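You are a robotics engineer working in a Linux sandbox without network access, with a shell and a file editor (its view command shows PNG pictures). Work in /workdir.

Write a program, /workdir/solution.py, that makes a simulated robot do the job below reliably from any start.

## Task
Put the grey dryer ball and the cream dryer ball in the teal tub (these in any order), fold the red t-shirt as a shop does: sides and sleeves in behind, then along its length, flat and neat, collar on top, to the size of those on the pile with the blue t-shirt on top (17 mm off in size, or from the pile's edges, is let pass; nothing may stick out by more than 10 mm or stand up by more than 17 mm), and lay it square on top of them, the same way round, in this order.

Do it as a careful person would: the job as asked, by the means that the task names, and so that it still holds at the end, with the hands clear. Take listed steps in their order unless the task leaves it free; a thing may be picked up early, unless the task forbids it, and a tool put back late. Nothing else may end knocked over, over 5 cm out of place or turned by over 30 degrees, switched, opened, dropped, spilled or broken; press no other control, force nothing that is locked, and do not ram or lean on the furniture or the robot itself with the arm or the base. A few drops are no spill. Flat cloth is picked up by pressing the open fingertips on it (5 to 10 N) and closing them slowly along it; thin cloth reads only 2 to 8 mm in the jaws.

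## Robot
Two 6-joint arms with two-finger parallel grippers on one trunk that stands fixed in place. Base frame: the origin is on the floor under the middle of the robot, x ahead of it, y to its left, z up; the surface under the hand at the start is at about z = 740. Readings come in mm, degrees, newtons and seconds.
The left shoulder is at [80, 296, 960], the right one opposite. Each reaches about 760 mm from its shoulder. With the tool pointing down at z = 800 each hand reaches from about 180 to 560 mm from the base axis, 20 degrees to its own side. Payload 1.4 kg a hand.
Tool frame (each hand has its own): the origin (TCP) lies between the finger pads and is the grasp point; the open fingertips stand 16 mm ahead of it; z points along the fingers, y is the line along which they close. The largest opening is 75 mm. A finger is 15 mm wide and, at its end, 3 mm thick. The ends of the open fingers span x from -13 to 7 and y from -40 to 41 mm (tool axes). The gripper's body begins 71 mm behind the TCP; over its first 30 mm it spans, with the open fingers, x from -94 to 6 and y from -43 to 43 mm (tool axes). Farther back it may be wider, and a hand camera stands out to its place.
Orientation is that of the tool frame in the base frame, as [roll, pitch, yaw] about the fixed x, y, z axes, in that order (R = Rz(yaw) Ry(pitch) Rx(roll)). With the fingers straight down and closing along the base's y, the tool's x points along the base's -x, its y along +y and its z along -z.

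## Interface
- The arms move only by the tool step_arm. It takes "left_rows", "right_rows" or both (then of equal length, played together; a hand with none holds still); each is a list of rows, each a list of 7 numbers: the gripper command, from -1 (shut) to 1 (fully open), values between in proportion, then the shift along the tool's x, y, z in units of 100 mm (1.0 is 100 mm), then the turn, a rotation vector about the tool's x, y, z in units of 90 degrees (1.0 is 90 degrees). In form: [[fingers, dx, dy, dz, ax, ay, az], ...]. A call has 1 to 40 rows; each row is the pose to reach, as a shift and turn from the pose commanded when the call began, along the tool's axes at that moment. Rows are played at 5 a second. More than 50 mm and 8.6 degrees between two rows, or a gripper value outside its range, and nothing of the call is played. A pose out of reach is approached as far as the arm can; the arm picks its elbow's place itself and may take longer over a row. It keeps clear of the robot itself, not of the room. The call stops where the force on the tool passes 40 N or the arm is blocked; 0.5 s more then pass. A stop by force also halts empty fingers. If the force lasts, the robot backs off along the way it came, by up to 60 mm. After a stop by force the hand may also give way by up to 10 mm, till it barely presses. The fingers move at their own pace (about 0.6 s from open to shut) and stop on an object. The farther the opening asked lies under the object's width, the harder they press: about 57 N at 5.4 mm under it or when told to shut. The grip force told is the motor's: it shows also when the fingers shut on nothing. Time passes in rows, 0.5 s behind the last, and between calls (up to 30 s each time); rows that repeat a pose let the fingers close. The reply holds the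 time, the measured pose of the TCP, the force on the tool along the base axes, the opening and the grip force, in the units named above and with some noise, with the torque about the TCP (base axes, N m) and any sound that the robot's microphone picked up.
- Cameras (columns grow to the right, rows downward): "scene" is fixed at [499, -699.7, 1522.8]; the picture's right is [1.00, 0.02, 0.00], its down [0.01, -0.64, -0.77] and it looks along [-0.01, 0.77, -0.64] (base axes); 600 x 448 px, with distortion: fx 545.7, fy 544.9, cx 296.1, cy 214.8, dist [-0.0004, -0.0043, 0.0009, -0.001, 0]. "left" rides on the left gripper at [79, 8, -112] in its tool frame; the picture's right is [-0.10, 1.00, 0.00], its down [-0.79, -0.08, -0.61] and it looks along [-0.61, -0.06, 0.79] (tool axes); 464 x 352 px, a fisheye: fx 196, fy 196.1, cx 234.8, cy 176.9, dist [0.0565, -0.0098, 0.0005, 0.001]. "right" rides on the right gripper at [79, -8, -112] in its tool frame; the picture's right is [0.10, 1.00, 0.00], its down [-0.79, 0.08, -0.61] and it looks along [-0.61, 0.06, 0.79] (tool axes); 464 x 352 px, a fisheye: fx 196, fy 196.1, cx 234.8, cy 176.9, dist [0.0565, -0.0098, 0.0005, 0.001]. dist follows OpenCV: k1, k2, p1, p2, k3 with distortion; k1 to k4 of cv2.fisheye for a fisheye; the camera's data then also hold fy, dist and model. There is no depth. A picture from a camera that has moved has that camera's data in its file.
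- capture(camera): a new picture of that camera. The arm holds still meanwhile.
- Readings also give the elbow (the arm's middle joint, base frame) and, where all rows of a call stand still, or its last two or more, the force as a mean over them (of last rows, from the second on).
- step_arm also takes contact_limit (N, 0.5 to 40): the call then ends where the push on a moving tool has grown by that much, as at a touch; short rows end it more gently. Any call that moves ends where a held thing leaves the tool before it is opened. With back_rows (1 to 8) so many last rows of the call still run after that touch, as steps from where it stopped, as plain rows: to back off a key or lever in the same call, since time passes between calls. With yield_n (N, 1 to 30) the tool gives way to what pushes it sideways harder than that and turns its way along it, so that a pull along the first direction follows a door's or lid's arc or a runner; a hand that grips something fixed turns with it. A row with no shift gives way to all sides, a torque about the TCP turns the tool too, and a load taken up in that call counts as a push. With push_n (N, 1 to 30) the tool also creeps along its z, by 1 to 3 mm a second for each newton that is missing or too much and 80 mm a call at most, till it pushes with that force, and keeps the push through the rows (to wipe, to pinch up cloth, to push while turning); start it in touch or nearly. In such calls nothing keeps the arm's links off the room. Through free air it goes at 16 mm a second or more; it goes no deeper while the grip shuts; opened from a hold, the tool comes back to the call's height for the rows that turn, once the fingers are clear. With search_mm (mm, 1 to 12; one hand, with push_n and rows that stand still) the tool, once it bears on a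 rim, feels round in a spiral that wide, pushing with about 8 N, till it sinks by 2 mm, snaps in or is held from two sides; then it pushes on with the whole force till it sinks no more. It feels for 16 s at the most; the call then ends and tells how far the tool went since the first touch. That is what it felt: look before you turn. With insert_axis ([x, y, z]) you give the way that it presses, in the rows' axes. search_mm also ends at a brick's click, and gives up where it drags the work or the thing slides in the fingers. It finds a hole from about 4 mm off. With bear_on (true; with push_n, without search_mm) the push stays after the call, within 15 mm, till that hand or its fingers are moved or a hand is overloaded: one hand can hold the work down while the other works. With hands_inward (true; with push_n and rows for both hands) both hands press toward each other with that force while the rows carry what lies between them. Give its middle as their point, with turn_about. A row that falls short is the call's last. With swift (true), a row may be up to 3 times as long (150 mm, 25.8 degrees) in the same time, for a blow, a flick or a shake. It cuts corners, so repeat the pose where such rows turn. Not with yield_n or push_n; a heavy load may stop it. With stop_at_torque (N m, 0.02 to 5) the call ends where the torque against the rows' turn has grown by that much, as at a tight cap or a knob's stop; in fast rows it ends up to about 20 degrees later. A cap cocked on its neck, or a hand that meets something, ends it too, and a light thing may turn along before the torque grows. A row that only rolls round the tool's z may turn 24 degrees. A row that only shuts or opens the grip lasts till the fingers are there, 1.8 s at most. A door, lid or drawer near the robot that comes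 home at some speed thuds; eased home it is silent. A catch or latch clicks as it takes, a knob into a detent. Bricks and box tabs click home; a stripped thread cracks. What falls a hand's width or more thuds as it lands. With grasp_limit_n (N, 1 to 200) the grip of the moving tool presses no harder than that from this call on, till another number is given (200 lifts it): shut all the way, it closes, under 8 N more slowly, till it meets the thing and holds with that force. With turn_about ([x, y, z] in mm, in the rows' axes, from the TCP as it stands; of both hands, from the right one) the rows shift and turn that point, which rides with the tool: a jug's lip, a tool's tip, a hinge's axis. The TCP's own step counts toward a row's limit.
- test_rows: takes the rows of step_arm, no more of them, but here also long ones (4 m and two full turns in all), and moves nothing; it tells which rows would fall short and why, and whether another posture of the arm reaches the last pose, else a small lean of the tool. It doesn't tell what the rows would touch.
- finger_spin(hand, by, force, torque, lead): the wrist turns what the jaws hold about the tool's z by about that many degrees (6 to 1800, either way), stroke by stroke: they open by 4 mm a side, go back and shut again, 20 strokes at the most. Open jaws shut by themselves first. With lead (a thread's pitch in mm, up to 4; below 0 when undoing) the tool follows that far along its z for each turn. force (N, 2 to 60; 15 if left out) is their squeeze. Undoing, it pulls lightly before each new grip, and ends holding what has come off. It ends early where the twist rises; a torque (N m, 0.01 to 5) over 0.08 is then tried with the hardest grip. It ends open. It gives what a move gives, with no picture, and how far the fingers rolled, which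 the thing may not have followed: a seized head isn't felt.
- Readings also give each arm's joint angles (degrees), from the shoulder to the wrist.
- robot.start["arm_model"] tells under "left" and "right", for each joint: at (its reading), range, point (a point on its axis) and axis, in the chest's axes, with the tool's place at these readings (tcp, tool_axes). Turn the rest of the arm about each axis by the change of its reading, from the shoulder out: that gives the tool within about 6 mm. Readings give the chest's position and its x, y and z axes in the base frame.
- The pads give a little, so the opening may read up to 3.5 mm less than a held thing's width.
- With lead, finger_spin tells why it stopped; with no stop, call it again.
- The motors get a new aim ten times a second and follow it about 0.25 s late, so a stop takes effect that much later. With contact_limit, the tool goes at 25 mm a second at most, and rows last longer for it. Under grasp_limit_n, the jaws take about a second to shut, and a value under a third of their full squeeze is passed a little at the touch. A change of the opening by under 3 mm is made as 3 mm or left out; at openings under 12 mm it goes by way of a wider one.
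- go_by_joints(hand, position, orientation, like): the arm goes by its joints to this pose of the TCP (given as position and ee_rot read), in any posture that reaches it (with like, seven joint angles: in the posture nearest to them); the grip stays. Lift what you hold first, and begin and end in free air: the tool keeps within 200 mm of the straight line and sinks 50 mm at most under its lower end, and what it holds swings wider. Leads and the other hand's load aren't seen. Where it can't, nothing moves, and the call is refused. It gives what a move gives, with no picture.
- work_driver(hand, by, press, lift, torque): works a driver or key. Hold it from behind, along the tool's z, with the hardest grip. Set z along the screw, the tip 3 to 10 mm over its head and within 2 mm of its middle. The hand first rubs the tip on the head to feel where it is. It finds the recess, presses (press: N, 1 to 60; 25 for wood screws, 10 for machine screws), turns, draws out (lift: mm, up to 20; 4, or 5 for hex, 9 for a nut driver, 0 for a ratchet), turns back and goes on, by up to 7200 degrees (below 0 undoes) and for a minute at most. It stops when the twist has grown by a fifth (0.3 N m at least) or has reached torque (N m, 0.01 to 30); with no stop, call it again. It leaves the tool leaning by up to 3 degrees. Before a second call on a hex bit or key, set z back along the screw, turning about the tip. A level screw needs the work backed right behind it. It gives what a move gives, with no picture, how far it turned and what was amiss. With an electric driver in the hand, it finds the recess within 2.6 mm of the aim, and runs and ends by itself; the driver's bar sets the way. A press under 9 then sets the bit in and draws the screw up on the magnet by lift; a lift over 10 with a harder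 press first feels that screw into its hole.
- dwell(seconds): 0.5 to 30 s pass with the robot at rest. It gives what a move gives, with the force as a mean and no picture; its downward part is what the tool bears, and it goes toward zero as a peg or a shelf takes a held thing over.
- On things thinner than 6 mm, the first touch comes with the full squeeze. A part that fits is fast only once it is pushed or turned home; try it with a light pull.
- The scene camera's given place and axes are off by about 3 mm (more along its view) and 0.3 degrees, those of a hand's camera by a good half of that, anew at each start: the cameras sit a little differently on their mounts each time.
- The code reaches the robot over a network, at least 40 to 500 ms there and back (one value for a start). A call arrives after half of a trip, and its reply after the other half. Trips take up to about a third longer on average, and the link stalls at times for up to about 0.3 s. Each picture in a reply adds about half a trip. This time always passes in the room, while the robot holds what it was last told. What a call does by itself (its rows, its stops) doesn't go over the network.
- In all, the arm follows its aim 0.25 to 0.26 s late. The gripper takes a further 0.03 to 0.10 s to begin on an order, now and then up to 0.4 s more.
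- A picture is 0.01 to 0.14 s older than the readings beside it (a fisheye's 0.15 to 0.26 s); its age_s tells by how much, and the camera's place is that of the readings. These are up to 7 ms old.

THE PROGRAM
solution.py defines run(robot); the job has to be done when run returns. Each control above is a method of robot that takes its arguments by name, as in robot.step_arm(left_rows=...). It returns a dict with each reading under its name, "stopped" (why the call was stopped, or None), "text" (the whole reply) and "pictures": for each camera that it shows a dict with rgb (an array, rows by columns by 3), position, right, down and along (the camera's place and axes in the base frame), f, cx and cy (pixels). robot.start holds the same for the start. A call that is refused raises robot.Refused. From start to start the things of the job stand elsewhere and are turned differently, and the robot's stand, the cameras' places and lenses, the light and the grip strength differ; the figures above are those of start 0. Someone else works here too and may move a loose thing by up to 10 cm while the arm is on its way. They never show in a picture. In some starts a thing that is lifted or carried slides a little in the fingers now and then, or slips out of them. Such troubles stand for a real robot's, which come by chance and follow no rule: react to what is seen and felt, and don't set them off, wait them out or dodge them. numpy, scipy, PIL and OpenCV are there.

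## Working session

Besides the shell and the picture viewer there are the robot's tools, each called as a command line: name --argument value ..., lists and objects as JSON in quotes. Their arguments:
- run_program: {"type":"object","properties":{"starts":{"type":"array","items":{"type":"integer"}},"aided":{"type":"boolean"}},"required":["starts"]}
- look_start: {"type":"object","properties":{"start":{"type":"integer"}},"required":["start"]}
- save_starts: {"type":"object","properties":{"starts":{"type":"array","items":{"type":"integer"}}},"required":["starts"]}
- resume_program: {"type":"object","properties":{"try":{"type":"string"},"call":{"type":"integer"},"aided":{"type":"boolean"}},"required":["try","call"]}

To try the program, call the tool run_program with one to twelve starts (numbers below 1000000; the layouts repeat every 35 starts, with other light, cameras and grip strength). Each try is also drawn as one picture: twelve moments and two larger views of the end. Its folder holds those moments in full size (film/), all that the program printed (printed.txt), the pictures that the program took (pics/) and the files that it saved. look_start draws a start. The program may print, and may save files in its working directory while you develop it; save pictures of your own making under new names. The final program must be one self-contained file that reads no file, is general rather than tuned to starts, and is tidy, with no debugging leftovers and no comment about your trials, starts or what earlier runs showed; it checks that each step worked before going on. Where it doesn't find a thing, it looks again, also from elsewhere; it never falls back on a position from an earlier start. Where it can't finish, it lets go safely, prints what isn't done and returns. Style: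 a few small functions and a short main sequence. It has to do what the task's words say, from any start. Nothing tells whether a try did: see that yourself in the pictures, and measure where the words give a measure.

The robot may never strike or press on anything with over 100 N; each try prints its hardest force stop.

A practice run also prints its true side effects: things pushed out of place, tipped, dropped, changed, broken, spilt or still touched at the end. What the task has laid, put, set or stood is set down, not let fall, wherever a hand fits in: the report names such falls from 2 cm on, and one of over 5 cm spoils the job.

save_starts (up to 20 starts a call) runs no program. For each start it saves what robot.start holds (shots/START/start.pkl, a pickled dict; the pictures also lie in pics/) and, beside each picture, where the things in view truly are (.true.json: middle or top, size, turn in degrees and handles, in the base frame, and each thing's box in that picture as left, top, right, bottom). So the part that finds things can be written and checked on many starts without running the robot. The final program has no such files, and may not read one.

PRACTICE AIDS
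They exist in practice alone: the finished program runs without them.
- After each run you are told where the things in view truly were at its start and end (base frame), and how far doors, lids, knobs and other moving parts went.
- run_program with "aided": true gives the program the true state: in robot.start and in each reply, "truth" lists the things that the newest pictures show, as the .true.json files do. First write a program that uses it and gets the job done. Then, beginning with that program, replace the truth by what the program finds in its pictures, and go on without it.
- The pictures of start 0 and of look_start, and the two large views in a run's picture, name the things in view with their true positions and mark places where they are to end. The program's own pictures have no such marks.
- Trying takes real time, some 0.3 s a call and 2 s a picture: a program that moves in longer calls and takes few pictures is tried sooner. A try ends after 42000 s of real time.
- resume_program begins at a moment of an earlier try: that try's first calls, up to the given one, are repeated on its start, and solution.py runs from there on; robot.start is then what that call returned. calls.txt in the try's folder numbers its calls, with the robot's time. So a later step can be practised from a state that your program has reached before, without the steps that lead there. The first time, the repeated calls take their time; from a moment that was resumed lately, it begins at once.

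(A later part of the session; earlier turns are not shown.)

```bash
cd /workdir && cat src/0_dev.py src/a_geo.py src/b_see.py
```

```text
import time, pickle, sys
import numpy as np
np.set_printoptions(precision=1, suppress=True, linewidth=200)
LOG = open("log.txt", "w")
T0 = time.time()
STATE = dict(n=0, truth={}, tag="", clock=0)
def log(*a): print(*a, file=LOG, flush=True)
def trace(rig, reply, paths):
    STATE["clock"] = reply["clock"]
    tag = "/".join(sys._getframe(i).f_code.co_name for i in (3, 2))
    extra = [l[:220] for l in reply["text"].split("\n") if not l.startswith(("clock", "left_", "right_", "chest", "stops so")) and "joints allow" not in l]
    if extra: log("  TEXT", tag, extra)
    for h in paths:
        a = rig.arm[h]; p, R = a.pose(a.q, a.fix)
        log(f"[{reply['clock']:.1f}|{time.time()-T0:.0f}] {tag} {h[0]} at {p} err {p - a.aim[0]} rot {angles(R @ a.aim[1].T)} F {a.force} w {a.width}")
def keep(rig, camera, picture, reply):
    STATE["n"] += 1
    STATE["truth"].update({t["name"]: t for t in reply.get("truth") or [] if "top" not in t})
    tag = sys._getframe(2).f_code.co_name
    if tag == "look_down": tag = sys._getframe(3).f_code.co_name
    log("  pic", STATE["n"], camera, tag, STATE["tag"])
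    pickle.dump(dict(picture, rgb=np.clip(picture["rgb"] * 160, 0, 255).astype(np.uint8), camera=camera, tag=tag, stage=STATE["tag"], truth=dict(STATE["truth"])), open(f"p{STATE['n']:03d}.pkl", "wb"))
def stage(tag):
    STATE["tag"] = tag; log("==", tag, f"[{STATE['clock']:.1f}|{time.time()-T0:.0f}]")
def report(rig, look=True):
    if look: rig.look("scene")
    t = STATE["truth"].get("red t-shirt", {})
    log("TRUTH", STATE["tag"], {k: v for k, v in t.items() if k not in ("name", "box")})
import cv2
import numpy as np
from scipy.optimize import least_squares
from scipy.spatial import cKDTree
from scipy.spatial.transform import Rotation

SIDE = {"left": 1, "right": -1}
HAND = {1: "left", -1: "right"}
TABLE = 740.0
UP = np.array([0.0, 0.0, 1.0])
TIP = np.array([-3.0, 0.0, 16.0])        # middle of the fingertips in the tool frame
WRIST = np.array([44.0, 0.0, 166.3])     # the TCP seen from the wrist, in tool axes
BALL = 25.5                              # radius of a dryer ball


class Trouble(Exception):
    """A step cannot be finished."""


# ---------------------------------------------------------------- geometry

def turn(axis, degrees):
    c, s = np.cos(np.radians(degrees)), np.sin(np.radians(degrees))
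    return np.array({"x": [[1, 0, 0], [0, c, -s], [0, s, c]],
                     "y": [[c, 0, s], [0, 1, 0], [-s, 0, c]],
                     "z": [[c, -s, 0], [s, c, 0], [0, 0, 1]]}[axis])


def rotvec(v):
    return Rotation.from_rotvec(v, degrees=True).as_matrix()


def angles(R):
    return Rotation.from_matrix(R).as_rotvec(degrees=True)


def unit(v):
    return v / (np.linalg.norm(v, axis=-1, keepdims=True) + 1e-9)


def heading(degrees):
    return turn("z", degrees)[:, 0]


def point(xy, z):
    xy = np.asarray(xy, float)[..., :2]
    return np.concatenate([xy, np.full(xy.shape[:-1] + (1,), z)], -1)


def place(frame, uw, z=TABLE):
    """Base coordinates of points given along and across a frame (x, y, yaw) on the table."""
    return point(np.asarray(uw, float) @ turn("z", frame[2])[:2, :2].T + frame[:2], z)


def local(frame, xy):
    return (np.asarray(xy, float)[..., :2] - frame[:2]) @ turn("z", frame[2])[:2, :2]


def shifted(frame, u=0.0, w=0.0, yaw=0.0):
    return np.array([*place(frame, [u, w])[:2], frame[2] + yaw])


def attitude(yaw=0.0, lean=0.0, toward=None):
    """Fingers down with the camera behind as seen along yaw, then leant to point toward a bearing."""
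    toward = yaw if toward is None else toward
    return turn("z", toward) @ turn("y", -lean) @ turn("z", yaw - toward) @ np.diag([-1.0, 1.0, -1.0])


def bearing(hand, p):
    return np.degrees(np.arctan2(p[1] - 300 * SIDE[hand], p[0] - 60))


def radius(hand, p):
    return np.hypot(p[0] - 60, p[1] - 300 * SIDE[hand])


def chain(hand, q):
    """Fingertip place and attitude at these joint angles, and a point on and the direction of each joint's axis."""
    base = np.array([60.0, 300 * SIDE[hand], 960.0])
    R1 = turn("z", q[0])
    R2 = R1 @ turn("y", q[1])
    R3 = R2 @ turn("y", q[2] - 90)
    R4 = R3 @ turn("y", q[3])
    R = R4 @ turn("z", q[4]) @ turn("y", 90) @ turn("z", q[5])
    shoulder = base + R1 @ [20, 0, 0]
    elbow = shoulder + R2 @ [0, 0, 264]
    fore = elbow + R3 @ [245, 0, 60]
    wrist = fore + R4 @ [74, 0, 0]
    return (wrist + R @ (WRIST + TIP), R, np.array([base, shoulder, elbow, fore, wrist, wrist]),
            np.array([UP, R1[:, 1], R1[:, 1], R1[:, 1], R4[:, 2], R[:, 2]]))


def solve(hand, tip, R):
    """The joint angles for a fingertip pose."""
    d = np.asarray(tip, float) - R @ (WRIST + TIP) - [60, 300 * SIDE[hand], 960]
    pan = np.degrees(np.arctan2(d[1], d[0]))
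    M = turn("z", -pan) @ R
    dip = np.arctan2(-M[2, 2], M[0, 2])
    a, b = np.hypot(d[0], d[1]) - 20 - 74 * np.cos(dip), d[2] + 74 * np.sin(dip)
    bend = np.arccos(np.clip((a * a + b * b - 264 ** 2 - 252.24 ** 2) / (2 * 264 * 252.24), -1, 1))
    lift = np.degrees(np.arctan2(a, b) - np.arctan2(252.24 * np.sin(bend), 264 + 252.24 * np.cos(bend)))
    elbow = np.degrees(bend) + 13.76
    back = np.array([-np.sin(dip), 0, -np.cos(dip)])
    return np.array([pan, lift, elbow, np.degrees(dip) - lift - elbow + 90, np.degrees(np.arcsin(M[1, 2])),
                     np.degrees(np.arctan2(-M[:, 1] @ back, M[:, 0] @ back))])


def within(q, spare=0):
    return bool(40 + spare < q[2] < 172 - spare and max(abs(q[3]), abs(q[4]), abs(q[5]) - 30) < 85 - spare)


def reaching(hand, p, yaw=None, toward=None, least=0, spare=6):
    """The most upright attitude with which a hand reaches a point."""
    for lean in range(least, 62, 2):
        R = attitude(bearing(hand, p) if yaw is None else yaw, lean, toward)
        if within(solve(hand, p, R), spare):
            break
    return R


def reachable(hand, p, R):
    """A pose near to the given one, at its height, that is clear of the trunk and within the joints' ranges."""
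    p = np.array([max(p[0], min(270, p[0] + p[2] - 790)), p[1], p[2]])
    for _ in range(60):
        if solve(hand, p, R)[2] < 48:
            p = p - 6 * heading(bearing(hand, p))
    limit = np.array([180, 180, 180, 80, 80, 105])
    return chain(hand, np.clip(solve(hand, p, R), -limit, limit))[:2]


def between(a, b, t):
    return a[0] + (b[0] - a[0]) * t, a[1] @ rotvec(angles(a[1].T @ b[1]) * t)


def glide(start, tip=None, R=None, opening=None, step=40.0):
    """Even steps (fingertip place, attitude, opening) from one state of a hand to another."""
    end = (start[0] if tip is None else np.asarray(tip, float), start[1] if R is None else R,
           start[2] if opening is None else opening)
    way, turning = np.linalg.norm(end[0] - start[0]), np.linalg.norm(angles(start[1].T @ end[1]))
    n = int(max(way / step, turning / 7.5, (way + 0.28 * turning) / 47)) + 1
    return [(*between(start, end, t), start[2] + (end[2] - start[2]) * t) for t in np.arange(1, n + 1) / n]


def swing(hand, start, tip, R, opening=None):
    """Like glide, but with the joints turning evenly."""
    q0, q1 = solve(hand, *start[:2]), solve(hand, tip, R)
    n = int(max(abs(q1 - q0).max() / 6, np.linalg.norm(tip - start[0]) / 40)) + 1
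    return [(*chain(hand, q0 + (q1 - q0) * t)[:2], start[2] if opening is None else opening) for t in np.arange(1, n + 1) / n]


# ---------------------------------------------------------------- pictures

def project(picture, points):
    x, y, z = np.moveaxis((np.asarray(points, float) - picture["position"]) @ picture["axes"].T, -1, 0)
    k = picture["dist"]
    if picture["model"] == "fisheye":
        r = np.hypot(x, y) + 1e-9
        t = np.arctan2(r, z)
        s = t * (1 + t * t * (k[0] + t * t * (k[1] + t * t * (k[2] + t * t * k[3])))) / r
        u, v = x * s, y * s
    else:
        x, y = x / z, y / z
        r2 = x * x + y * y
        s = 1 + r2 * (k[0] + r2 * (k[1] + r2 * k[4]))
        u = x * s + 2 * k[2] * x * y + k[3] * (r2 + 2 * x * x)
        v = y * s + 2 * k[3] * x * y + k[2] * (r2 + 2 * y * y)
    return np.stack([picture["cx"] + picture["f"] * u, picture["cy"] + picture["fy"] * v], -1)


def sample(picture, points):
    """The colours at a two-dimensional array of points; black outside the picture."""
    return cv2.remap(picture["rgb"], project(picture, points).astype(np.float32), None, cv2.INTER_LINEAR)


def lattice(centre, reach, step, z):
    ticks = np.arange(-reach, reach + step / 2, step)
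    return point(np.stack(np.meshgrid(centre[0] + ticks, centre[1] + ticks, indexing="ij"), -1), z)


def develop(raw):
    """A picture with its colours scaled so that the bare table is white."""
    picture = dict(raw, position=np.array(raw["position"], float),
                   axes=np.array([raw["right"], raw["down"], raw["along"]], float),
                   rgb=cv2.GaussianBlur(raw["rgb"].astype(np.float32), (0, 0), 0.6))
    seen = sample(picture, lattice((520, 0), 600, 12, TABLE)[25:75]).reshape(-1, 3)
    pale = seen[(seen.min(1) > 0.5 * seen.max(1)) & (seen.max(1) > 50) & (seen.max(1) < 250)]
    white = np.median(pale[pale.sum(1) >= np.percentile(pale.sum(1), 30)], 0) if len(pale) > 20 else np.full(3, 170)
    picture["rgb"] /= white.astype(np.float32)
    return picture


def tint(rgb, name):
    """Above zero where the colour is the named one; "pale" is grey, cream or white."""
    r, g, b = np.moveaxis(rgb, -1, 0)

    def over(x, y):
        return (x - y) / (x + y + 0.06)

    if name == "red":
        return np.minimum(over(r, g) - 0.27, 0.45 - over(g, b))
    if name == "blue":
        return np.minimum(over(b, r) - 0.25, over(b, g) - 0.11)
    if name == "teal":
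        return np.minimum(over(g, r) - 0.25, 0.11 - over(b, g))
    if name == "yellow":
        return np.minimum(over(g, b) - 0.3, 0.3 - over(r, g))
    return np.minimum.reduce([0.15 - abs(over(r, g)), 0.22 - abs(over(g, b)), g - 0.13])


def border(picture, colour, centre, reach, z):
    """Points (x, y) and outward normals on the visible border of a coloured thing that lies at height z."""
    step = max(1.0, reach / 220)
    grid = lattice(centre, reach, step, z)
    rgb = sample(picture, grid)
    mask = (tint(rgb, colour) > 0).astype(np.uint8)
    loops = [c for c in cv2.findContours(mask, cv2.RETR_EXTERNAL, cv2.CHAIN_APPROX_NONE)[0]
             if cv2.contourArea(c) * step ** 2 > 600]
    if not loops:
        return np.zeros((0, 4))
    cells = np.vstack(loops)[:, 0, ::-1]
    filled = cv2.GaussianBlur(cv2.drawContours(mask * 0, loops, -1, 1, -1).astype(np.float32), (0, 0), 2.5 / step)
    normals = -unit(np.stack(np.gradient(filled), -1)[tuple(cells.T)])
    beyond = np.round(cells + normals * 6 / step).astype(int)
    clear = ((beyond >= 0) & (beyond < len(grid))).all(1)
    clear[clear] = rgb[tuple(beyond[clear].T)].max(1) > 0.27
    return np.hstack([grid[tuple(cells.T)][:, :2] + normals * step / 2, normals])[clear]


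def rim(polygon):
    """Points and outward normals along a clockwise polygon."""
    sides = [(a, b, int(np.linalg.norm(b - a) / 2) + 1) for a, b in zip(polygon, np.roll(polygon, -1, 0))]
    return np.array([[*(a + (b - a) * (i + 0.5) / n), *unit(np.array([a[1] - b[1], b[0] - a[0]]))]
                     for a, b, n in sides for i in range(n)])


def pair(edge, model, frame, gate):
    """Which border points lie near the model's rim, and the rim points that they belong to."""
    seen = np.hstack([local(frame, edge), local([0, 0, frame[2]], edge[:, 2:]) * gate * 0.7])
    distance, nearest = cKDTree(model * [1, 1, gate * 0.7, gate * 0.7]).query(seen)
    return distance < gate, model[nearest[distance < gate]]


def fit(edge, polygon, frame, gates=(60, 40, 25, 14, 8), stiff=0.01):
    """The frame at which a polygon lies best on a border, and how many of its millimetres are then borne out."""
    model, frame = rim(polygon), np.array(frame, float)
    for gate in gates:
        near, partners = pair(edge, model, frame, gate)
        if near.sum() < 15:
            return frame, 0
        start = frame

        def misfit(f):
            gaps = ((local(f, edge[near]) - partners[:, :2]) * partners[:, 2:]).sum(1)
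            return np.r_[gaps, (f - start) * [0.3, 0.3, 0.3 + stiff * len(gaps)]]

        frame = least_squares(misfit, frame, loss="soft_l1", f_scale=gate / 6, max_nfev=6).x
    return frame, 2 * len(np.unique(partners, axis=0))


def roundness(picture, centres, margin):
    """From 0 to 1: how well a dryer ball at each of the centres explains the picture."""
    along = centres - picture["position"]
    across = unit(np.cross(along, [1.0, 0.01, 0.0]))
    size = BALL / np.sqrt(1 - BALL ** 2 / (along ** 2).sum(1))[:, None, None]
    phase = np.radians(np.arange(0, 360, 15))[:, None]

    def ring(scale, ahead=0.0):
        spokes = np.cos(phase + ahead) * across[:, None] + np.sin(phase + ahead) * np.cross(unit(along), across)[:, None]
        return sample(picture, centres[:, None] + spokes * size * scale)

    def contrast(a, b):
        ratio = np.log((a + 0.06) / (b + 0.06))
        return ((ratio - 0.7 * ratio.mean(-1, keepdims=True)) ** 2).sum(-1)

    radial, sideways = contrast(ring(1 - margin), ring(1 + margin)), contrast(ring(1, -margin), ring(1, margin))
    filled = (tint(np.hstack([ring(0.35), ring(0.7)]), "pale") > 0).mean(1)
    return np.sqrt(filled) * ((radial - sideways) / (radial + sideways + 0.003)).mean(1)


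def find_ball(picture, centre, reach, admit):
    """The centre of a dryer ball within reach of a place and where admit allows it, or None."""
    best = 0
    for reach, step, margin in ((reach, 5, 0.22), (6, 1.5, 0.14), (1.5, 0.5, 0.1)):
        grid = lattice(centre, reach, step, TABLE + BALL)
        centres = grid[(tint(sample(picture, grid), "pale") > 0) & (abs(grid[..., 0] - 480) < 320) & admit(grid)]
        if not len(centres):
            return None
        score = np.concatenate([roundness(picture, centres[i:i + 8000], margin) for i in range(0, len(centres), 8000)])
        centre, best = centres[score.argmax()], max(best, score.max())
    log("  ball", centre, round(best, 2))  # dev
    return centre if best > 0.5 else None


def oblong(length, width):
    return np.array([[-1, -1], [-1, 1], [1, 1], [1, -1]]) * [length / 2, width / 2]


def find_oblong(picture, colour, size, z, centre, reach):
    """The frame, at its middle, of an oblong thing of this colour and size, or None."""
    edge = border(picture, colour, centre, reach, z)
    if len(edge) < 40:
        return None
    fits = [fit(edge, oblong(*size), [*np.percentile(edge[:, :2], [5, 95], axis=0).mean(0), yaw]) for yaw in (0, 45, 90, -45)]
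    frame, support = max(fits, key=lambda f: f[1])
    log("  oblong", colour, frame, support)  # dev
    return np.array([*frame[:2], (frame[2] + 90) % 180 - 90]) if support > 0.5 * sum(size) else None
```

```bash
cd /workdir && cat src/c_arm.py src/d_cal.py src/e_ball.py
```

```text
# ---------------------------------------------------------------- arms

STIFFNESS = np.array([80, 80, 80, 10, 10, 10.0])    # of the joints, N m per radian
FRICTION = np.array([0.1, 0.5, 0.33, 0.3, 0, 0.3])  # degrees by which each joint trails its order
PARK = {hand: (np.array([270.0, 450 * side, 960]), attitude(25 * side)) for hand, side in SIDE.items()}


def sag(q):
    return np.array([0, 0, 0, 0.8 * np.cos(np.radians(q[1] + q[2] + q[3] - 90)), 0, 0])


class Arm:
    """One arm's readings and its calibration: joint offsets, a shift, and its camera's shift and turn."""

    def __init__(self, hand, reply):
        self.hand, self.fix, self.slack, self.opening = hand, np.zeros(15), np.zeros(6), 75.0
        self.read(reply)
        self.settle()

    def read(self, reply):
        R = Rotation.from_euler("xyz", reply[self.hand + "_ee_rot"], degrees=True).as_matrix()
        self.reading = np.array(reply[self.hand + "_position"]) + R @ TIP, R
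        self.q, self.width = solve(self.hand, *self.reading), reply[self.hand + "_width"]
        self.force = np.array(reply[self.hand + "_wrist_force"])  # dev

    def settle(self):
        """Take the place where the arm stands as its order and aim."""
        self.order, self.aim = self.reading, self.pose(self.q, self.fix)

    def pose(self, q, fix):
        tip, R = chain(self.hand, q + fix[:6] + sag(q))[:2]
        return tip + fix[6:9], R

    def tip(self):
        return self.pose(self.q, self.fix)[0]

    def motors(self, tip, R):
        q = solve(self.hand, tip - self.fix[6:9], R) - self.fix[:6]
        return q - sag(q)

    def camera(self, picture, fix):
        """A picture of this hand's camera with the camera's calibrated place."""
        (tip, R), (tip0, R0) = self.pose(picture["q"], fix), chain(self.hand, picture["q"])[:2]
        return dict(picture, position=tip + R @ (R0.T @ (picture["position"] - tip0) + fix[9:12]),
                    axes=picture["axes"] @ (R @ rotvec(fix[12:15]) @ R0.T).T)

    def orders(self, path):
        """What to order so that the fingertips follow a path and push with the forces that it names."""
        last, orders = self.motors(*self.aim), [(*self.order, self.opening)]
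        for tip, R, opening, *force in path:
            q = self.motors(tip, R)
            if not within(q, -4): log("  OUT OF RANGE", self.hand, tip, q)  # dev
            self.slack, last = np.clip(self.slack + (q - last) / 0.3, -1, 1), q
            if force:
                tip, _, points, axes = chain(self.hand, q)
                q = q + np.degrees(np.cross(axes, tip - points) @ force[0] / 1000 / STIFFNESS)
            orders.append((*chain(self.hand, q + FRICTION * self.slack)[:2], opening))
        return orders

    def rows(self, orders):
        p0, R0 = self.order
        return [[float(np.clip(opening / 37.5 - 1, -1, 1)), *map(float, R0.T @ (p - R @ TIP - p0 + R0 @ TIP) / 100),
                 *map(float, angles(R0.T @ R) / 90)] for p, R, opening in orders]


def row_count(a, b):
    return int(max(np.linalg.norm(b[0] - b[1] @ TIP - a[0] + a[1] @ TIP) / 49.5,
                   np.linalg.norm(angles(a[1].T @ b[1])) / 8.3)) + 1


class Rig:
    """Both arms, moved along paths of (fingertip place, attitude, opening[, force])."""

    def __init__(self, robot):
        self.robot = robot
        self.arm = {hand: Arm(hand, robot.start) for hand in SIDE}

    def at(self, hand):
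        return (*self.arm[hand].aim, self.arm[hand].opening)

    def play(self, paths, **options):
        """Play the hands' paths together; False if that was stopped or fell short."""
        n = max(map(len, paths.values()))
        coarse = {hand: self.arm[hand].orders(path + path[-1:] * (n - len(path))) for hand, path in paths.items()}
        parts = [max(row_count(v[i], v[i + 1]) for v in coarse.values()) for i in range(n)]
        fine = {hand: [(*between(v[i], v[i + 1], (k + 1) / parts[i]), v[i + 1][2]) for i in range(n) for k in range(parts[i])]
                for hand, v in coarse.items()}
        for i in range(0, sum(parts), 40):
            reply = self.robot.step_arm(**{hand + "_rows": self.arm[hand].rows(v[i:i + 40]) for hand, v in fine.items()}, **options)
            for arm in self.arm.values():
                arm.read(reply)
            for hand, v in fine.items():
                *self.arm[hand].order, self.arm[hand].opening = v[i:i + 40][-1]
                self.arm[hand].aim = paths[hand][-1][:2]
            trace(self, reply, paths)  # dev
            if reply["stopped"] or "short by" in reply["text"]:
                for hand in paths:
                    self.arm[hand].settle()
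                return False
        return True

    def go(self, hand, tip=None, R=None, opening=None, step=40.0, **options):
        return self.play({hand: glide(self.at(hand), tip, R, opening, step)}, **options)

    def travel(self, goals, opening=None, height=835):
        """Bring hands to their poses (place, attitude) by a way above all that stands on the table."""
        paths = {}
        for hand, (tip, R) in goals.items():
            path = [self.at(hand)]
            if np.linalg.norm((tip - path[0][0])[:2]) > 40 or np.linalg.norm(angles(R.T @ path[0][1])) > 40:
                if path[0][0][2] < height - 10:
                    path += glide(path[-1], *reachable(hand, point(path[0][0], height), path[0][1]))
                path += swing(hand, path[-1], *reachable(hand, point(tip, max(tip[2], height)), R), opening)
            paths[hand] = path[1:] + glide(path[-1], tip, R, opening)
        return self.play(paths)

    def park(self, *hands):
        hands = [hand for hand in hands or SIDE if np.linalg.norm(self.at(hand)[0] - PARK[hand][0]) > 20]
        if hands:
            self.travel({hand: PARK[hand] for hand in hands})

    def look(self, camera, calibrated=True):
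        reply = self.robot.capture(camera=camera)
        picture = develop(reply["pictures"][camera])
        if camera in SIDE:
            picture["q"] = self.arm[camera].q
            if calibrated:
                picture = self.arm[camera].camera(picture, self.arm[camera].fix)
        keep(self, camera, picture, reply)  # dev
        return picture

    def look_down(self, centre, hand=None, yaw=None, z=930):
        """A picture from above a place, taken by the nearer hand."""
        hand = hand or nearer(centre)
        self.park(HAND[-SIDE[hand]])
        self.travel({hand: reachable(hand, point(centre, z), attitude(bearing(hand, centre) if yaw is None else yaw))}, 75)
        return self.look(hand)


def nearer(p):
    return "left" if p[1] > 0 else "right"



# ---------------------------------------------------------------- the flat shirt, and calibration on it

# Half of the shirt's outline, along from the hem and across from the middle.
HALF = np.array([[0, 166.5], [263.5, 166.5], [249.5, 205], [338, 262], [348.5, 252.5], [399.5, 165.5],
                 [437, 73.6], [443, 63], [451.5, 54], [440.5, 34], [436, 9]])
PILE = (229.0, 189.0)
PILE_TOP = TABLE + 42
TUB = (160.0, 100.0)
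SURVEY = [((300, 200, 930), 0, 0), ((450, 190, 830), 0, -60), ((540, 120, 830), 28, 0), ((540, -20, 830), 40, 0),
          ((400, 20, 830), 15, 70), ((270, -120, 830), 10, 60), ((320, 40, 830), 35, 0), ((330, 330, 880), 5, -70)]
SEARCH = [(350, 150), (500, 300), (330, 400), (450, 520), (480, 100)]


def outline(*folded):
    """The shirt's outline with these sides (1 left, -1 right) folded in."""
    narrow = np.vstack([[[0, PILE[1] / 2], [428.5, PILE[1] / 2]], HALF[6:]])
    left, right = (narrow if side in folded else HALF for side in (1, -1))
    return np.vstack([left, right[::-1] * [1, -1]])


def views(rig, first):
    """Pictures of the whole table: the scene camera's, then each hand's from several places."""
    rig.park()
    yield rig.look("scene")
    for hand in (first, HAND[-SIDE[first]]):
        for x, y in SEARCH:
            yield rig.look_down((x, y * SIDE[hand]), hand, z=970)


def locate(rig, what, colour, size, top, hand, near=None):
    """The frame of an oblong thing, measured from right above it."""
    def sightings():
        yield near
        for picture in views(rig, hand):
            yield find_oblong(picture, colour, size, (top + TABLE) / 2, (480, 0), 700)

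    for frame in sightings():
        for _ in range(3):
            if frame is not None:
                guess, frame = frame, find_oblong(rig.look_down(frame, hand, -90, z=900), colour, size, top, frame, 260)
                if frame is not None and np.linalg.norm((frame - guess)[:2]) < 35:
                    return frame
    raise Trouble(f"the {what} was not found")


def find_flat_shirt(picture):
    edge = border(picture, "red", (480, 0), 480, TABLE + 3)
    if len(edge) < 100:
        return None
    low, high = np.percentile(edge[:, :2], [1, 99], axis=0)
    frame, support = max((fit(edge, outline(), [high[0] - 450, y, 0]) for y in (low[1] + 262, high[1] - 262)), key=lambda f: f[1])
    log("  flat", frame, support)  # dev
    return frame if support > 600 else None


def match_rim(picture, frame):
    """Points of the flat shirt's outline that a picture shows, with their pixels and the border's normals there."""
    edge = border(picture, "red", place(frame, [225, 0]), 340, TABLE + 3)
    if len(edge) < 100:
        return None
    model = rim(outline())
    near, partners = pair(edge, model, fit(edge, outline(), frame, (60, 40, 25, 18))[0], 18)
    edge = edge[near]
    pixels = project(picture, point(edge, TABLE + 3))
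    along = project(picture, point(edge[:, :2] + edge[:, [3, 2]] * [1, -1], TABLE + 3)) - pixels
    return partners, pixels, unit(along)[:, ::-1] * [1, -1]


def calibrate(rig, frame):
    """Find each arm's joint and camera errors from its own pictures of the flat shirt's outline."""
    shots = []
    for hand, side in SIDE.items():
        for p, lean, roll in SURVEY:
            p = np.array(p, float) * [1, side, 1]
            rig.go(hand, p, attitude(bearing(hand, p) + roll * side, lean, bearing(hand, p)))
            shots.append((rig.arm[hand], rig.look(hand, calibrated=False)))
        rig.park(hand)
    return adjust(rig, shots, frame)


def adjust(rig, shots, seen):
    spread = np.array([1, 1, 1, 3, 2.5, 2.5, 6, 6, 6, 1.2, 1.2, 1.2, 0.25, 0.25, 0.25] * 2 + [10, 10, 0.3])
    v = np.zeros(33)

    def fix(v, arm):
        return v[:15] if arm.hand == "left" else v[15:30]

    def misfit(v):
        gaps, priors = [], v.copy()
        for arm, picture, (partners, pixels, normals) in matches:
            shown = project(arm.camera(picture, fix(v, arm)), place(seen + v[30:], partners[:, :2], TABLE + 3))
            gaps.append(((shown - pixels) * normals).sum(1))
        for arm in rig.arm.values():
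            home = solve(arm.hand, [300, 300 * SIDE[arm.hand], 940], attitude())
            fix(priors, arm)[6:9] = arm.pose(home, fix(v, arm))[0] - chain(arm.hand, home)[0]
        gaps = [np.sign(g) * np.sqrt(np.log1p(g * g / scale ** 2) * 12 / len(g)) * scale for g in gaps]
        return np.concatenate(gaps + [priors / spread])

    for scale in (6, 3, 1.5):
        matches = [(arm, picture, match_rim(arm.camera(picture, fix(v, arm)), seen + v[30:])) for arm, picture in shots]
        matches = [(arm, picture, [part[::3] for part in m]) for arm, picture, m in matches if m and len(m[0]) > 90]
        result = least_squares(misfit, v, x_scale=spread, max_nfev=10)
        v = result.x
        log("cal", len(matches), round(result.cost, 1), v[:15], v[15:30], v[30:])  # dev
    for arm in rig.arm.values():
        arm.fix = fix(v, arm)
        arm.aim = arm.pose(solve(arm.hand, *arm.order) - FRICTION * arm.slack, arm.fix)
    return seen + v[30:]


# ---------------------------------------------------------------- the dryer balls

def gap(p, frame, size):
    """How far points lie outside an oblong; below zero inside it."""
    beyond = abs(local(frame, p)) - np.array(size) / 2
    return np.linalg.norm(np.maximum(beyond, 0), axis=-1) + np.minimum(beyond.max(-1), 0)


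def room(p, tub, pile):
    return np.minimum(gap(p, tub, TUB), gap(p, pile, PILE))


def ball_attitude(hand, p, tub, pile):
    """An attitude for taking a ball that keeps the open fingers off the tub and the pile."""
    def merit(roll):
        R = reaching(hand, p + 45 * UP, bearing(hand, p) + roll)
        clearance = min(room(p + R[:, 1] * w, tub, pile) for w in (-55, 55))
        return min(clearance, 25) - abs(roll) / 6 - 100 * (not within(solve(hand, p, R), 2) or (p - R[:, 0] * -90)[0] < 130 + abs(roll))

    return reaching(hand, p + 45 * UP, bearing(hand, p) + max((0, 25, -25, 50, -50, 75, -75), key=merit))


def take_ball(rig, hand, p, tub, pile):
    """Take the ball that lies at about p; False if there is none or it is not in the jaws."""
    rig.park(HAND[-SIDE[hand]])
    for _ in range(4):
        R = ball_attitude(hand, p, tub, pile)
        rig.travel({hand: (p - R[:, 2] * 25 + 30 * UP, R)}, 75)
        expected, p = p, find_ball(rig.look(hand), p, 135, lambda at: gap(at, tub, TUB) > 0)
        if p is None:
            return False
        if np.linalg.norm(p - expected) < 15:
            break
    path = glide(rig.at(hand), p - R[:, 2] * 30) + glide((p - R[:, 2] * 30, R, 75), p + R[:, 2] * 11, step=14)
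    if rig.play({hand: path + path[-1:]}):
        rig.play({hand: [(*rig.at(hand)[:2], 0)] * 7}, grasp_limit_n=25)
    if 38 < rig.arm[hand].width < 60:
        return True
    release_ball(rig, hand, 75)
    return False


def release_ball(rig, hand, opening):
    p, R, _ = rig.at(hand)
    rig.play({hand: glide((p, R, rig.arm[hand].width), opening=opening) * 4}, grasp_limit_n=200)
    rig.go(hand, p - R[:, 2] * 30 + 40 * UP, step=20)


def carry_ball(rig, hand, goal, R, tub, pile):
    """Carry the ball, as low as the things on the table allow, to above a place; False if it was lost."""
    start, R0, _ = rig.at(hand)
    path = [(p + UP * (TABLE + BALL + 18 - p[2] + 42 * np.clip((95 - room(p, tub, pile)) / 30, 0, 1)) + Rp[:, 2] * 11, Rp, 0)
            for p, Rp, _ in [(start - R0[:, 2] * 11, R0, 0)] + glide((start - R0[:, 2] * 11, R0, 0), goal, R, step=22)]
    return rig.play({hand: glide(rig.at(hand), path[0][0], step=15) + path[1:]}) and rig.arm[hand].width > 35


def set_ball_down(rig, hand, goal, R):
    rig.go(hand, point(goal + R[:, 2] * 11, rig.at(hand)[0][2]), R, step=15)
    rig.go(hand, goal + R[:, 2] * 11, step=12)
    release_ball(rig, hand, 63)


def fetch_ball(rig, tub, pile):
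    """Get a ball from the table into the left hand; the right hand first brings it over where that is needed."""
    relay = np.array([430, 0, TABLE + BALL + 4])
    for picture in views(rig, "right"):
        p = find_ball(picture, (480, 0), 650, lambda at: room(at, tub, pile) > 10)
        if p is not None and radius("left", p) > max(590, radius("right", p)):
            if not take_ball(rig, "right", p, tub, pile):
                continue
            R = reaching("right", relay + 60 * UP)
            if not carry_ball(rig, "right", relay, R, tub, pile):
                release_ball(rig, "right", 75)
                return False
            set_ball_down(rig, "right", relay, R)
            p = point(relay, TABLE + BALL)
        if p is not None and take_ball(rig, "left", p, tub, pile):
            return True
    return False


def balls_in_tub(picture, tub):
    balls = []
    for _ in range(2):
        p = find_ball(picture, tub, 90, lambda at: np.all(
            [gap(at, tub, TUB) < -12] + [np.linalg.norm(at - ball, axis=-1) > 42 for ball in balls], axis=0))
        if p is not None:
            balls.append(p)
    return balls


def stow_balls(rig, pile):
    """Put both balls in the tub and return the tub's frame."""
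    tub = None
    for _ in range(7):
        tub = locate(rig, "teal tub", "teal", TUB, TABLE + 45, "left", tub)
        inside = balls_in_tub(rig.look("left"), tub)
        if len(inside) == 2:
            return tub
        if not fetch_ball(rig, tub, pile):
            continue
        end = -1 if inside and local(tub, inside[0])[0] > 0 else 1
        for _ in range(3):
            goal = place(tub, [38 * end, 0], TABLE + BALL + 8)
            R = reaching("left", goal + 60 * UP, tub[2])
            held = carry_ball(rig, "left", goal, R, tub, pile)
            expected, tub = tub, find_oblong(rig.look("left"), "teal", TUB, TABLE + 45, tub, 220)
            tub = expected if tub is None else tub
            if not held or np.linalg.norm((tub - expected)[:2]) < 15:
                break
        if held:
            set_ball_down(rig, "left", place(tub, [38 * end, 0], goal[2]), R)
        else:
            release_ball(rig, "left", 75)
    raise Trouble("the two balls are not both in the tub")
```

```bash
cd /workdir && cat src/f_fold.py x1.py src/x1.py 2>/dev/null; cat dev/fake2.py
```

```text
# ---------------------------------------------------------------- handling cloth

PACKET = oblong(224, PILE[1]) + [112, 0]     # the folded shirt, along from its fold toward the collar


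def find_cloth(rig, polygon, frame, z, hand=None, yaw=90):
    """Look from above where the shirt should lie; its frame and its border."""
    centre = place(frame, (polygon.min(0) + polygon.max(0)) / 2)
    hand = hand or nearer(centre)
    edge = border(rig.look_down(centre, hand, -SIDE[hand] * yaw), "red", centre, 330, z)
    frame, support = fit(edge, polygon, frame)
    log("  cloth", frame, support)  # dev
    report(rig, False)  # dev
    return frame, edge


def slide(rig, frames, uw, hand=None, yaw=None, thickness=2, force=3.5, step=22):
    """Press the open fingertips on the cloth at uw and slide it through a row of frames."""
    places = [place(frame, uw, TABLE + thickness) for frame in frames]
    hand = hand or nearer(np.mean(places, 0))
    yaw = bearing(hand, np.mean(places, 0)) if yaw is None else yaw
    path = []
    for a, b, fa, fb in zip(places, places[1:], frames, frames[1:]):
        n = int(max(np.linalg.norm(b - a) / step, abs(fb[2] - fa[2]) / 7.5)) + 1
        push = force * (0.4 * (b - a) / (np.linalg.norm(b - a) + 8) - UP)
        for t in np.arange(bool(path), n + 1) / n:
            p = a + (b - a) * t
            path.append((p, reaching(hand, p + 25 * UP, yaw + fa[2] + (fb[2] - fa[2]) * t - frames[0][2], spare=2), 75, push))
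    (p, R, *_), (q, S, *_) = path[0], path[-1]
    rig.park(HAND[-SIDE[hand]])
    rig.travel({hand: (p + 45 * UP, R)}, 75)
    return rig.play({hand: [(p + 18 * UP, R, 75), (p + 3 * UP, R, 75), (p, R, 75, -force * UP), *path[1:], path[-1],
                            (q, S, 75, -force / 2 * UP), (q + 14 * UP, S, 75), (q + 45 * UP, S, 75)]})


def pull_to(rig, frame, goal, folded):
    """Slide the shirt, by the edge that leads, to a frame."""
    way = unit(local(frame, goal))
    slide(rig, [frame, goal], [225, 0] + way * [175, 55 if folded else 120], force=V.get("pull_force", 3.5))


def pinch(rig, polygon, frame, grips, opening, z, floor=TABLE, force=4.5, margin=6):
    """Pinch the cloth's edge. grips: hand -> (place on the edge, bearing outward, attitude).

    Returns for each hand where, in the frame, the cloth in its jaws lay; None if a hand holds nothing."""
    def middle(hand, frame):
        return place(frame, grips[hand][0], floor + 1) + heading(grips[hand][1]) * (margin - opening / 2)

    rig.travel({hand: (middle(hand, frame) + 45 * UP, R) for hand, (_, _, R) in grips.items()}, opening)
    frames, paths, held = {}, {}, {}
    for hand, (uw, _, R) in grips.items():
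        edge = border(rig.look(hand), "red", place(frame, uw), 70, z)
        frames[hand], support = fit(edge, polygon, frame, (30, 18, 10, 6), stiff=1) if len(edge) else (frame, 0)
        log("  local", hand, middle(hand, frames[hand]) - middle(hand, frame), support)  # dev
        if support < 50:
            frames[hand] = frame
        p = middle(hand, frames[hand])
        paths[hand] = [(p + 30 * UP, R, opening), (p + 14 * UP, R, opening), (p + 4 * UP, R, opening), (p, R, opening, -force * UP)]
    rig.play(paths)
    for hand, (_, bearing_out, R) in grips.items():
        p, out = point(rig.arm[hand].tip(), floor + 1), heading(bearing_out)
        held[hand] = local(frames[hand], p - out * opening / 2)
        paths[hand] = [(p - out * opening / 2 * t, R, opening * (1 - t), -force * UP - 2 * out) for t in (0.25, 0.5, 0.75, 1, 1)]
    rig.play(paths)
    log("  held", held)  # dev
    for hand in grips: rig.look(hand)  # dev
    return held if all(rig.arm[hand].width > 0.8 for hand in grips) else None


def arch(y, a, rise):
    """The height of a flap's edge, y before its fold line, that lay a from it."""
    return 8 + rise * (a - np.hypot(y, 12) + 12 * abs(y) / a)


def let_go(state, away, opening=24):
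    p, R, _ = state
    low = (p + away * 20 + 10 * UP, R, opening)
    return [(p, R, opening)] * 2 + glide((p, R, opening), low[0], step=12) + glide(low, p + away * 50 + 60 * UP, step=30)


def fold_side(rig, frame, side, folded, line=PILE[1] / 2):
    """Fold a side in: one hand takes the sleeve's tip, the other the hem's corner."""
    far, near = HAND[side], HAND[-side]
    out, ahead = heading(frame[2] + 90 * side), heading(frame[2])
    sleeve, corner = [337, side * 260], [16, side * 166.5]
    R0 = reaching(far, place(frame, sleeve, TABLE + 45), frame[2])
    held = pinch(rig, outline(*folded), frame, {far: (sleeve, frame[2] + 90 * side, R0),
                                                near: (corner, frame[2] + 90 * side, attitude(frame[2], -18))}, 30, TABLE + 3)
    if held is None:
        raise Trouble("pinch")
    start = {hand: point(rig.arm[hand].tip(), TABLE + 1) for hand in SIDE}
    long, short = (side * held[hand][1] - line for hand in (far, near))
    end = start[far] - out * 2 * long
    R1 = reaching(far, end - out * 16 + 45 * UP, frame[2], bearing(far, end), spare=2)
    paths, n = {far: [], near: []}, int(2.7 * long / V.get("side_step", 22))
    for t in np.arange(1, n + 1) / n:
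        y = long * (1 - 2 * t)
        paths[far].append((start[far] + out * (y - long) + UP * (arch(y, long, 0.9) + 8 * t), between((0, R0), (0, R1), min(1, 1.7 * t))[1], 0))
        if y > -short - 2 * long / n:
            y = np.clip(y, -short, short)
            R = turn("z", frame[2]) @ turn("x", side * 35 * min(1, t / 0.3)) @ attitude(0, -18 + 6 * min(1, t / 0.3))
            paths[near].append((start[near] + out * (y - short) + ahead * 3 * (1 - y / short) + UP * (arch(y, short, 0.9) + 6), R, 0))
    paths[near] += let_go(paths[near][-1], -out)
    paths[near] += glide(paths[near][-1], paths[near][-1][0] - out * 130 + [30, 0, 50], step=30)
    paths[far] += let_go(paths[far][-1], -out * 0.8)[:4]
    paths[far] += glide(paths[far][-1], paths[far][-1][0] + out * 10 + 40 * UP, step=25)
    rig.play(paths)
    rig.park(near)


def shoulder_grip(hand, frame, tub, pile):
    """A grip on the strip's corner that closes as nearly along the strip as reach and the camera's room allow."""
    side = SIDE[hand]
    for slant in range(V["swing"], 19, -3):
        uw = [np.interp(slant, [20, 45, 58], [416, 428, 433]), side * np.interp(slant, [20, 45, 58], [94.5, 91, 83])]
        p = place(frame, uw, TABLE + 25) - heading(frame[2] + side * (90 - slant)) * 9
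        R = reaching(hand, p, frame[2] - side * slant, least=24, spare=2)
        camera = p - 25 * UP + R @ [90, 0, -138]
        if camera[2] > TABLE + (72 if room(camera, tub, pile) < 35 else 42):
            break
    log("  swing", hand, slant, np.degrees(np.arccos(-R[2, 2])))  # dev
    return uw, frame[2] + side * (90 - slant), R


def fold_length(rig, frame, tub, pile):
    """Take both shoulders and lay the collar half over the hem half."""
    grips = {hand: shoulder_grip(hand, frame, tub, pile) for hand in SIDE}
    held = pinch(rig, outline(1, -1), frame, grips, V["opening"], TABLE + 6)
    if held is None:
        raise Trouble("pinch")
    ahead, paths, n = heading(frame[2]), {}, V["rows"]
    for hand, side in SIDE.items():
        start, a = point(rig.arm[hand].tip(), TABLE + 1), held[hand][0] - V["line"]
        start_w = local(frame, start)[1]
        R1 = attitude(frame[2] - side * V["end_yaw"], V["end_lean"], frame[2] - side * V.get("end_toward", V["end_yaw"]))
        paths[hand] = []
        for t in np.arange(1, n + 1) / n:
            y = a * (1 - 2 * t)
            p = start + ahead * (y - a) + UP * (arch(y, a, V["rise"]) + V["land"] * t) + heading(frame[2] + 90) * (held[hand][1] - start_w + side * V.get("spread", 0)) * min(1, 3 * t)
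            paths[hand].append((p, between((0, grips[hand][2]), (0, R1), np.clip((t - 0.15) / 0.7, 0, 1))[1], 0))
    rig.play(paths)
    for hand in ("scene", "left", "right"): rig.look(hand)  # dev
    for hand in SIDE:
        p, R, _ = rig.at(hand)
        g, d = V["open"], -ahead * V["sweep"]
        paths[hand] = [(p + d * 0.4, R, g / 2), (p + d * 0.8, R, g), (p + d + 6 * UP, R, g), (p + d + 25 * UP, R, g), (p + 60 * UP, R, g)]
    rig.play(paths)
    return shifted(frame, V["line"] + 6, 0, 180)


def turn_round(rig, packet, pile):
    """Turn the folded shirt on the table till its collar points the way of the pile's."""
    centre = place(packet, [112, 0])
    goal = np.array([max(centre[0], pile[0]) + 25, max(centre[1], pile[1] + 270), pile[2]])
    hand = "right"
    by = (goal[2] - packet[2]) % 360 - 360
    goal = shifted([*goal[:2], packet[2] + by], -112)
    slide(rig, [packet, goal], [112, 0], hand, bearing(hand, centre) - by / 2, 8, V["turn_force"])
    return np.array([*goal[:2], pile[2]])


def bring_behind(rig, packet, pile):
    """Slide the folded shirt to just behind the pile."""
    goal = shifted(pile, PILE[0] / 2 + 44)
    corner = shifted(goal, 0, min(local(goal, packet)[1], 225))
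    slide(rig, [packet, corner, goal], [V["stage_u"], 0], "right", 0, 8, V["turn_force"], step=35)
    return goal


def draw_onto(rig, packet, pile):
    """Take the middle of the fold and draw the shirt over the pile's far edge onto it."""
    hand, opening = "right", V["draw_opening"]
    R = reaching(hand, place(packet, [opening - 7, 0], TABLE + 45), packet[2] - 90, packet[2], least=V['pinch_lean'], spare=2)
    held = pinch(rig, PACKET, packet, {hand: ([0, 0], packet[2] + 180, R)}, opening, TABLE + 10, TABLE + 3, 5, 7)
    if held is None:
        raise Trouble("pinch")
    w, lift = held[hand][1], V["lift"]
    u0 = local(pile, rig.arm[hand].tip())[0]
    u1 = max(-PILE[0] / 2 + 8, 192 - pile[0])
    path = [rig.at(hand)]
    for u, z, lean in ((u0 - 8, TABLE + lift - 15, 14), (u0 - 45, TABLE + lift, 6), (u1 + 90, TABLE + lift, -12), (u1, PILE_TOP + 18, V["draw_lean"])):
        path += glide(path[-1], place(pile, [u, w], z), attitude(pile[2] - 90, lean, pile[2]), step=V["draw_step"])
    back = heading(pile[2] + 180)
    path = [(p, R, 0, back * np.clip((u0 - local(pile, p)[0]) / 200, 0, 1)) for p, R, _ in path[1:]]
    k = len(path) // 2
    for part in (path[:k], path[k:]):
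        rig.play({hand: part})
        for camera in ("scene", "left"): rig.look(camera)  # dev
    p, R, _ = rig.at(hand)
    rig.play({hand: [(p + 3 * UP, R, 28), (p + 6 * UP, R, 28), (p - R[:, 2] * 20 + 8 * UP, R, 28), (p - R[:, 2] * 50 + 20 * UP, R, 28)]})
    return shifted(pile, -PILE[0] / 2)


BASE = dict(swing=58, opening=30, rows=14, line=222, rise=0.97, land=14, end_yaw=112, end_lean=32, open=46, sweep=20,
            turn_force=3.5, stage_u=80, draw_opening=36, lift=78, draw_lean=-32, draw_step=28, pinch_lean=12)
VARIANTS = {
    7: {}, 22: dict(rows=24, lift=64), 6: dict(end_yaw=90, draw_opening=50), 27: dict(sweep=0, open=56, lift=95, pinch_lean=0),
    34: dict(rise=0.88, turn_force=5.5, pinch_lean=0), 17: dict(rise=1.05, stage_u=112, draw_opening=26),
    0: dict(end_yaw=135, end_lean=30, swing=46), 1: dict(opening=38, pinch_lean=0, lift=64, draw_opening=50),
    29: dict(spread=5, turn_force=2.5), 14: dict(land=24, draw_step=45, pinch_lean=0), 20: dict(rows=24, rise=1.03, end_yaw=125), 33: dict(land=6, sweep=28, side_step=36),
}
V = dict(BASE)

def ident(robot):
    t = {t["name"]: t for t in robot.start["truth"]}
    c = tuple(int(v) for v in t['grey dryer ball']['centre'][:2])
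    table = {(389,312):0,(312,242):1,(357,220):2,(413,252):3,(224,248):4,(385,298):5,(321,271):6,(384,302):7,(370,246):8,(416,258):9,(291,190):10,(289,163):11,(476,268):12,(286,153):13,(385,136):14,(343,161):15,(307,191):16,(296,147):17,(443,239):18,(341,332):19,(279,193):20,(367,169):21,(432,159):22,(311,214):23,(341,223):24,(349,272):25,(372,187):26,(372,171):27,(293,182):28,(380,117):29,(345,143):30,(426,162):31,(438,266):32,(452,217):33,(381,307):34}
    return min(table.items(), key=lambda e: abs(e[0][0] - c[0]) + abs(e[0][1] - c[1]))[1]

def spy(rig, centre):
    """Left hand camera looks across at a place."""
    p = np.array([390., max(centre[1] + 330, -60), 880])
    b = np.degrees(np.arctan2(centre[1] - p[1], centre[0] - p[0]))
    rig.travel({"left": reachable("left", p, attitude(b, 10))}, 75)

def run(robot):
    V.update(VARIANTS.get(ident(robot), {})); log("V", V)
    rig = Rig(robot)
    try:
        stage("calibrate")
        rig.park()
        frame = calibrate(rig, find_flat_shirt(rig.look("scene")))
        log("FIX", {h: a.fix.round(3).tolist() for h, a in rig.arm.items()})
        stage("pile")
        pile = locate(rig, "pile", "blue", PILE, PILE_TOP - 8, "right"); log("TRUE pile", STATE["truth"].get("folded blue t-shirt"))
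        stage("balls")
        try:
            tub = stow_balls(rig, pile)
        except Trouble as e:
            log("TROUBLE", e); tub = np.array([*STATE["truth"]["teal tub"]["centre"][:2], 0])
        stage("flat")
        frame, _ = find_cloth(rig, outline(), frame, TABLE + 3)
        side = 1 if frame[1] < 0 else -1
        goal = np.array([max(228, frame[0] - 48), -side * np.clip(abs(frame[1]), 34, 88), 0])
        if np.linalg.norm((goal - frame)[:2]) > 9:
            pull_to(rig, frame, goal, False)
            frame, _ = find_cloth(rig, outline(), goal, TABLE + 3)
        stage("side 1")
        fold_side(rig, frame, side, [])
        frame, edge = find_cloth(rig, outline(side), frame, TABLE + 4, HAND[side])
        stage("slide")
        goal = np.array([goal[0], side * 34, 0])
        pull_to(rig, frame, goal, True)
        frame, edge = find_cloth(rig, outline(side), goal, TABLE + 4, HAND[side])
        stage("side 2")
        fold_side(rig, frame, -side, [side])
        frame, edge = find_cloth(rig, outline(1, -1), frame, TABLE + 6)
        stage("length")
        packet = fold_length(rig, frame, tub, pile)
        rig.park("left")
        packet, edge = find_cloth(rig, PACKET, packet, TABLE + 10, "right"); report(rig)
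        stage("turn")
        packet = turn_round(rig, packet, pile)
        packet, edge = find_cloth(rig, PACKET, packet, TABLE + 10, "right")
        stage("behind")
        packet = bring_behind(rig, packet, pile)
        packet, edge = find_cloth(rig, PACKET, packet, TABLE + 10, "right", 0)
        stage("draw")
        spy(rig, place(pile, [60, 0]))
        packet = draw_onto(rig, packet, pile)
        packet, edge = find_cloth(rig, PACKET, packet, PILE_TOP + 10, "right")
        stage("end"); rig.park(); report(rig)
    except Trouble as e:
        log("TROUBLE", e); print("TROUBLE", e, STATE["tag"])
"""Kinematic dry run with the perception replaced by the expected values."""
import sys, os, numpy as np
sys.path.insert(0, '/workdir'); sys.path.insert(0, '/workdir/dev')
import tools
from fake import Fake
CALLS = []
class F2(Fake):
    def reply(s):
        r = super().reply()
        for h in s.p:
            if s.w[h] < 1: r[h + '_width'] = 48 if s.G['STATE']['tag'] == 'balls' else 3
        return r
    def step_arm(s, **k):
        n = len(s.trace); before = (dict(s.p), dict(s.R), dict(s.w)); r = super().step_arm(**k)
        CALLS.append((s.k, s.G['STATE']['tag'], [before[:2]] + [t[1:] for t in s.trace[n:]], min(before[2]['left'], s.w['left']), min(before[2]['right'], s.w['right'])))
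        s.tags += [s.G['STATE']['tag']] * (len(s.trace) - n); s.ws += [dict(s.w)] * (len(s.trace) - n)
        return r
def box(P, X=156, Z0=798, Z1=855):
    dx = P[..., 0] - X; dz = np.maximum(P[..., 2] - Z1, Z0 - P[..., 2]); dy = abs(P[..., 1]) - 430
    d = np.stack([dx, dy, dz], -1)
    return np.linalg.norm(np.maximum(d, 0), axis=-1) + np.minimum(d.max(-1), 0)
def check(G, f, T):
    worst = {}
    def note(key, v):
        worst[key] = min(worst.get(key, 1e9), int(v))
    for (t, p, R), tag in zip(f.trace, f.tags):
        S = {}
        for h in p:
            tip = p[h] + R[h] @ G['TIP']; q = G['solve'](h, tip, R[h]); _, _, P, _ = G['chain'](h, q)
            body = p[h] + R[h] @ [-44, 0, -90]; cam = p[h] + R[h] @ [87, -9 * G['SIDE'][h], -122]
            S[h] = np.vstack([np.linspace(a, b, 12) for a, b in ((P[1], P[2]), (P[2], P[3]), (P[3], P[4]), (P[4], body), (body, tip), (body, cam))])
            B = p[h] + np.array([[x, y, z] for x in (-94, -44, 6) for y in (-50, 0, 50) for z in (-71, -100)] + [[-10, y, z] for y in (-60, 60) for z in (-30, -50)]) @ R[h].T
            S[h + 'B'] = B
            d = min(box(cam) - 19, box(B).min())
            if d < 8: note((tag, h[0], 'plate'), d)
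            floor = 740
            for name, size, top in (('teal tub', (160, 100), 785), ('folded blue t-shirt', (229, 189), 782)):
                if (abs(tip[:2] - T[name]['centre'][:2]) < np.array(size) / 2 + 25).all() and tip[2] < top + 25: note((tag, h[0], 'tip ' + name[:4]), tip[2] - top)
            for name, size, top in (('teal tub', (160, 100), 785), ('folded blue t-shirt', (229, 189), 782)):
                if name in T and (abs(cam[:2] - T[name]['centre'][:2]) < np.array(size) / 2 + 19).all(): floor = top
            if cam[2] - 19 - floor < 0: note((tag, h[0], 'camfloor'), cam[2] - 19 - floor)
        D = np.linalg.norm(S['left'][:, None] - S['right'][None], axis=2); i, j = np.unravel_index(D.argmin(), D.shape)
        names = 'upper fore wrist hand finger cam'.split()
        if D.min() < 135: note((tag, names[i // 12], names[j // 12]), D.min())
        d = np.linalg.norm(S['leftB'][:, None] - S['rightB'][None], axis=2).min()
        if d < 60: note((tag, 'bodies'), d)
    print('   ', worst)
def main(k):
    os.makedirs('/workdir/tmp/f', exist_ok=True); os.chdir('/workdir/tmp/f'); G = {}
    exec(open('/workdir/solution.py').read(), G)
    T = tools.truth(k); T.setdefault('folded blue t-shirt', dict(centre=[335, -480, 771], yaw=-90))
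    oc = np.array(T['red t-shirt']['own_corners'])
    f = F2(k); f.k = k; f.G = G; f.tags = []; f.ws = []
    G['keep'] = lambda *a: None; G['develop'] = lambda p: {}; G['Arm'].camera = lambda s, p, fix: p
    G['find_flat_shirt'] = lambda p: np.array([*oc[:2, :2].mean(0), 0])
    G['adjust'] = lambda rig, shots, frame: frame
    G['border'] = lambda *a: np.zeros((50, 4)); G['fit'] = lambda e, poly, frame, *a, **k: (np.array(frame, float), 999)
    def oblong(p, colour, *a):
        t = T['teal tub' if colour == 'teal' else 'folded blue t-shirt']; return np.array([*t['centre'][:2], t['yaw'] + 90.])
    G['find_oblong'] = oblong
    balls = [np.array([*T[c + ' dryer ball']['centre'][:2], 765.5]) for c in ('grey', 'cream')]; n = [0]
    def find_ball(p, centre, reach, admit):
        return balls.pop(0) if reach > 500 else np.array(centre, float)
    G['find_ball'] = find_ball
    def inside(p, tub):
        n[0] += 1; return [G['place'](tub, [38, 0])] * (n[0] - 1)
    G['balls_in_tub'] = inside
    if os.path.exists('/workdir/dev/fake_patch.py'): exec(open('/workdir/dev/fake_patch.py').read(), dict(G=G, T=T, np=np))
    G['run'](f); print(k, 'time', round(f.t)); check(G, f, T)
    tag = ''; seen = {}
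    for l in open('log.txt'):
        if l.startswith('=='): tag = l[3:].split('[')[0]
        if 'OUT' in l or 'TROUBLE' in l or l.startswith('  swing'):
            seen[tag, l[:22]] = seen.get((tag, l[:22]), 0) + 1
            if seen[tag, l[:22]] <= 1: print('   ', tag, l.strip())
for k in sys.argv[1:]: main(int(k))
import pickle; pickle.dump(CALLS, open('/workdir/tmp/calls.pkl', 'wb'))
```

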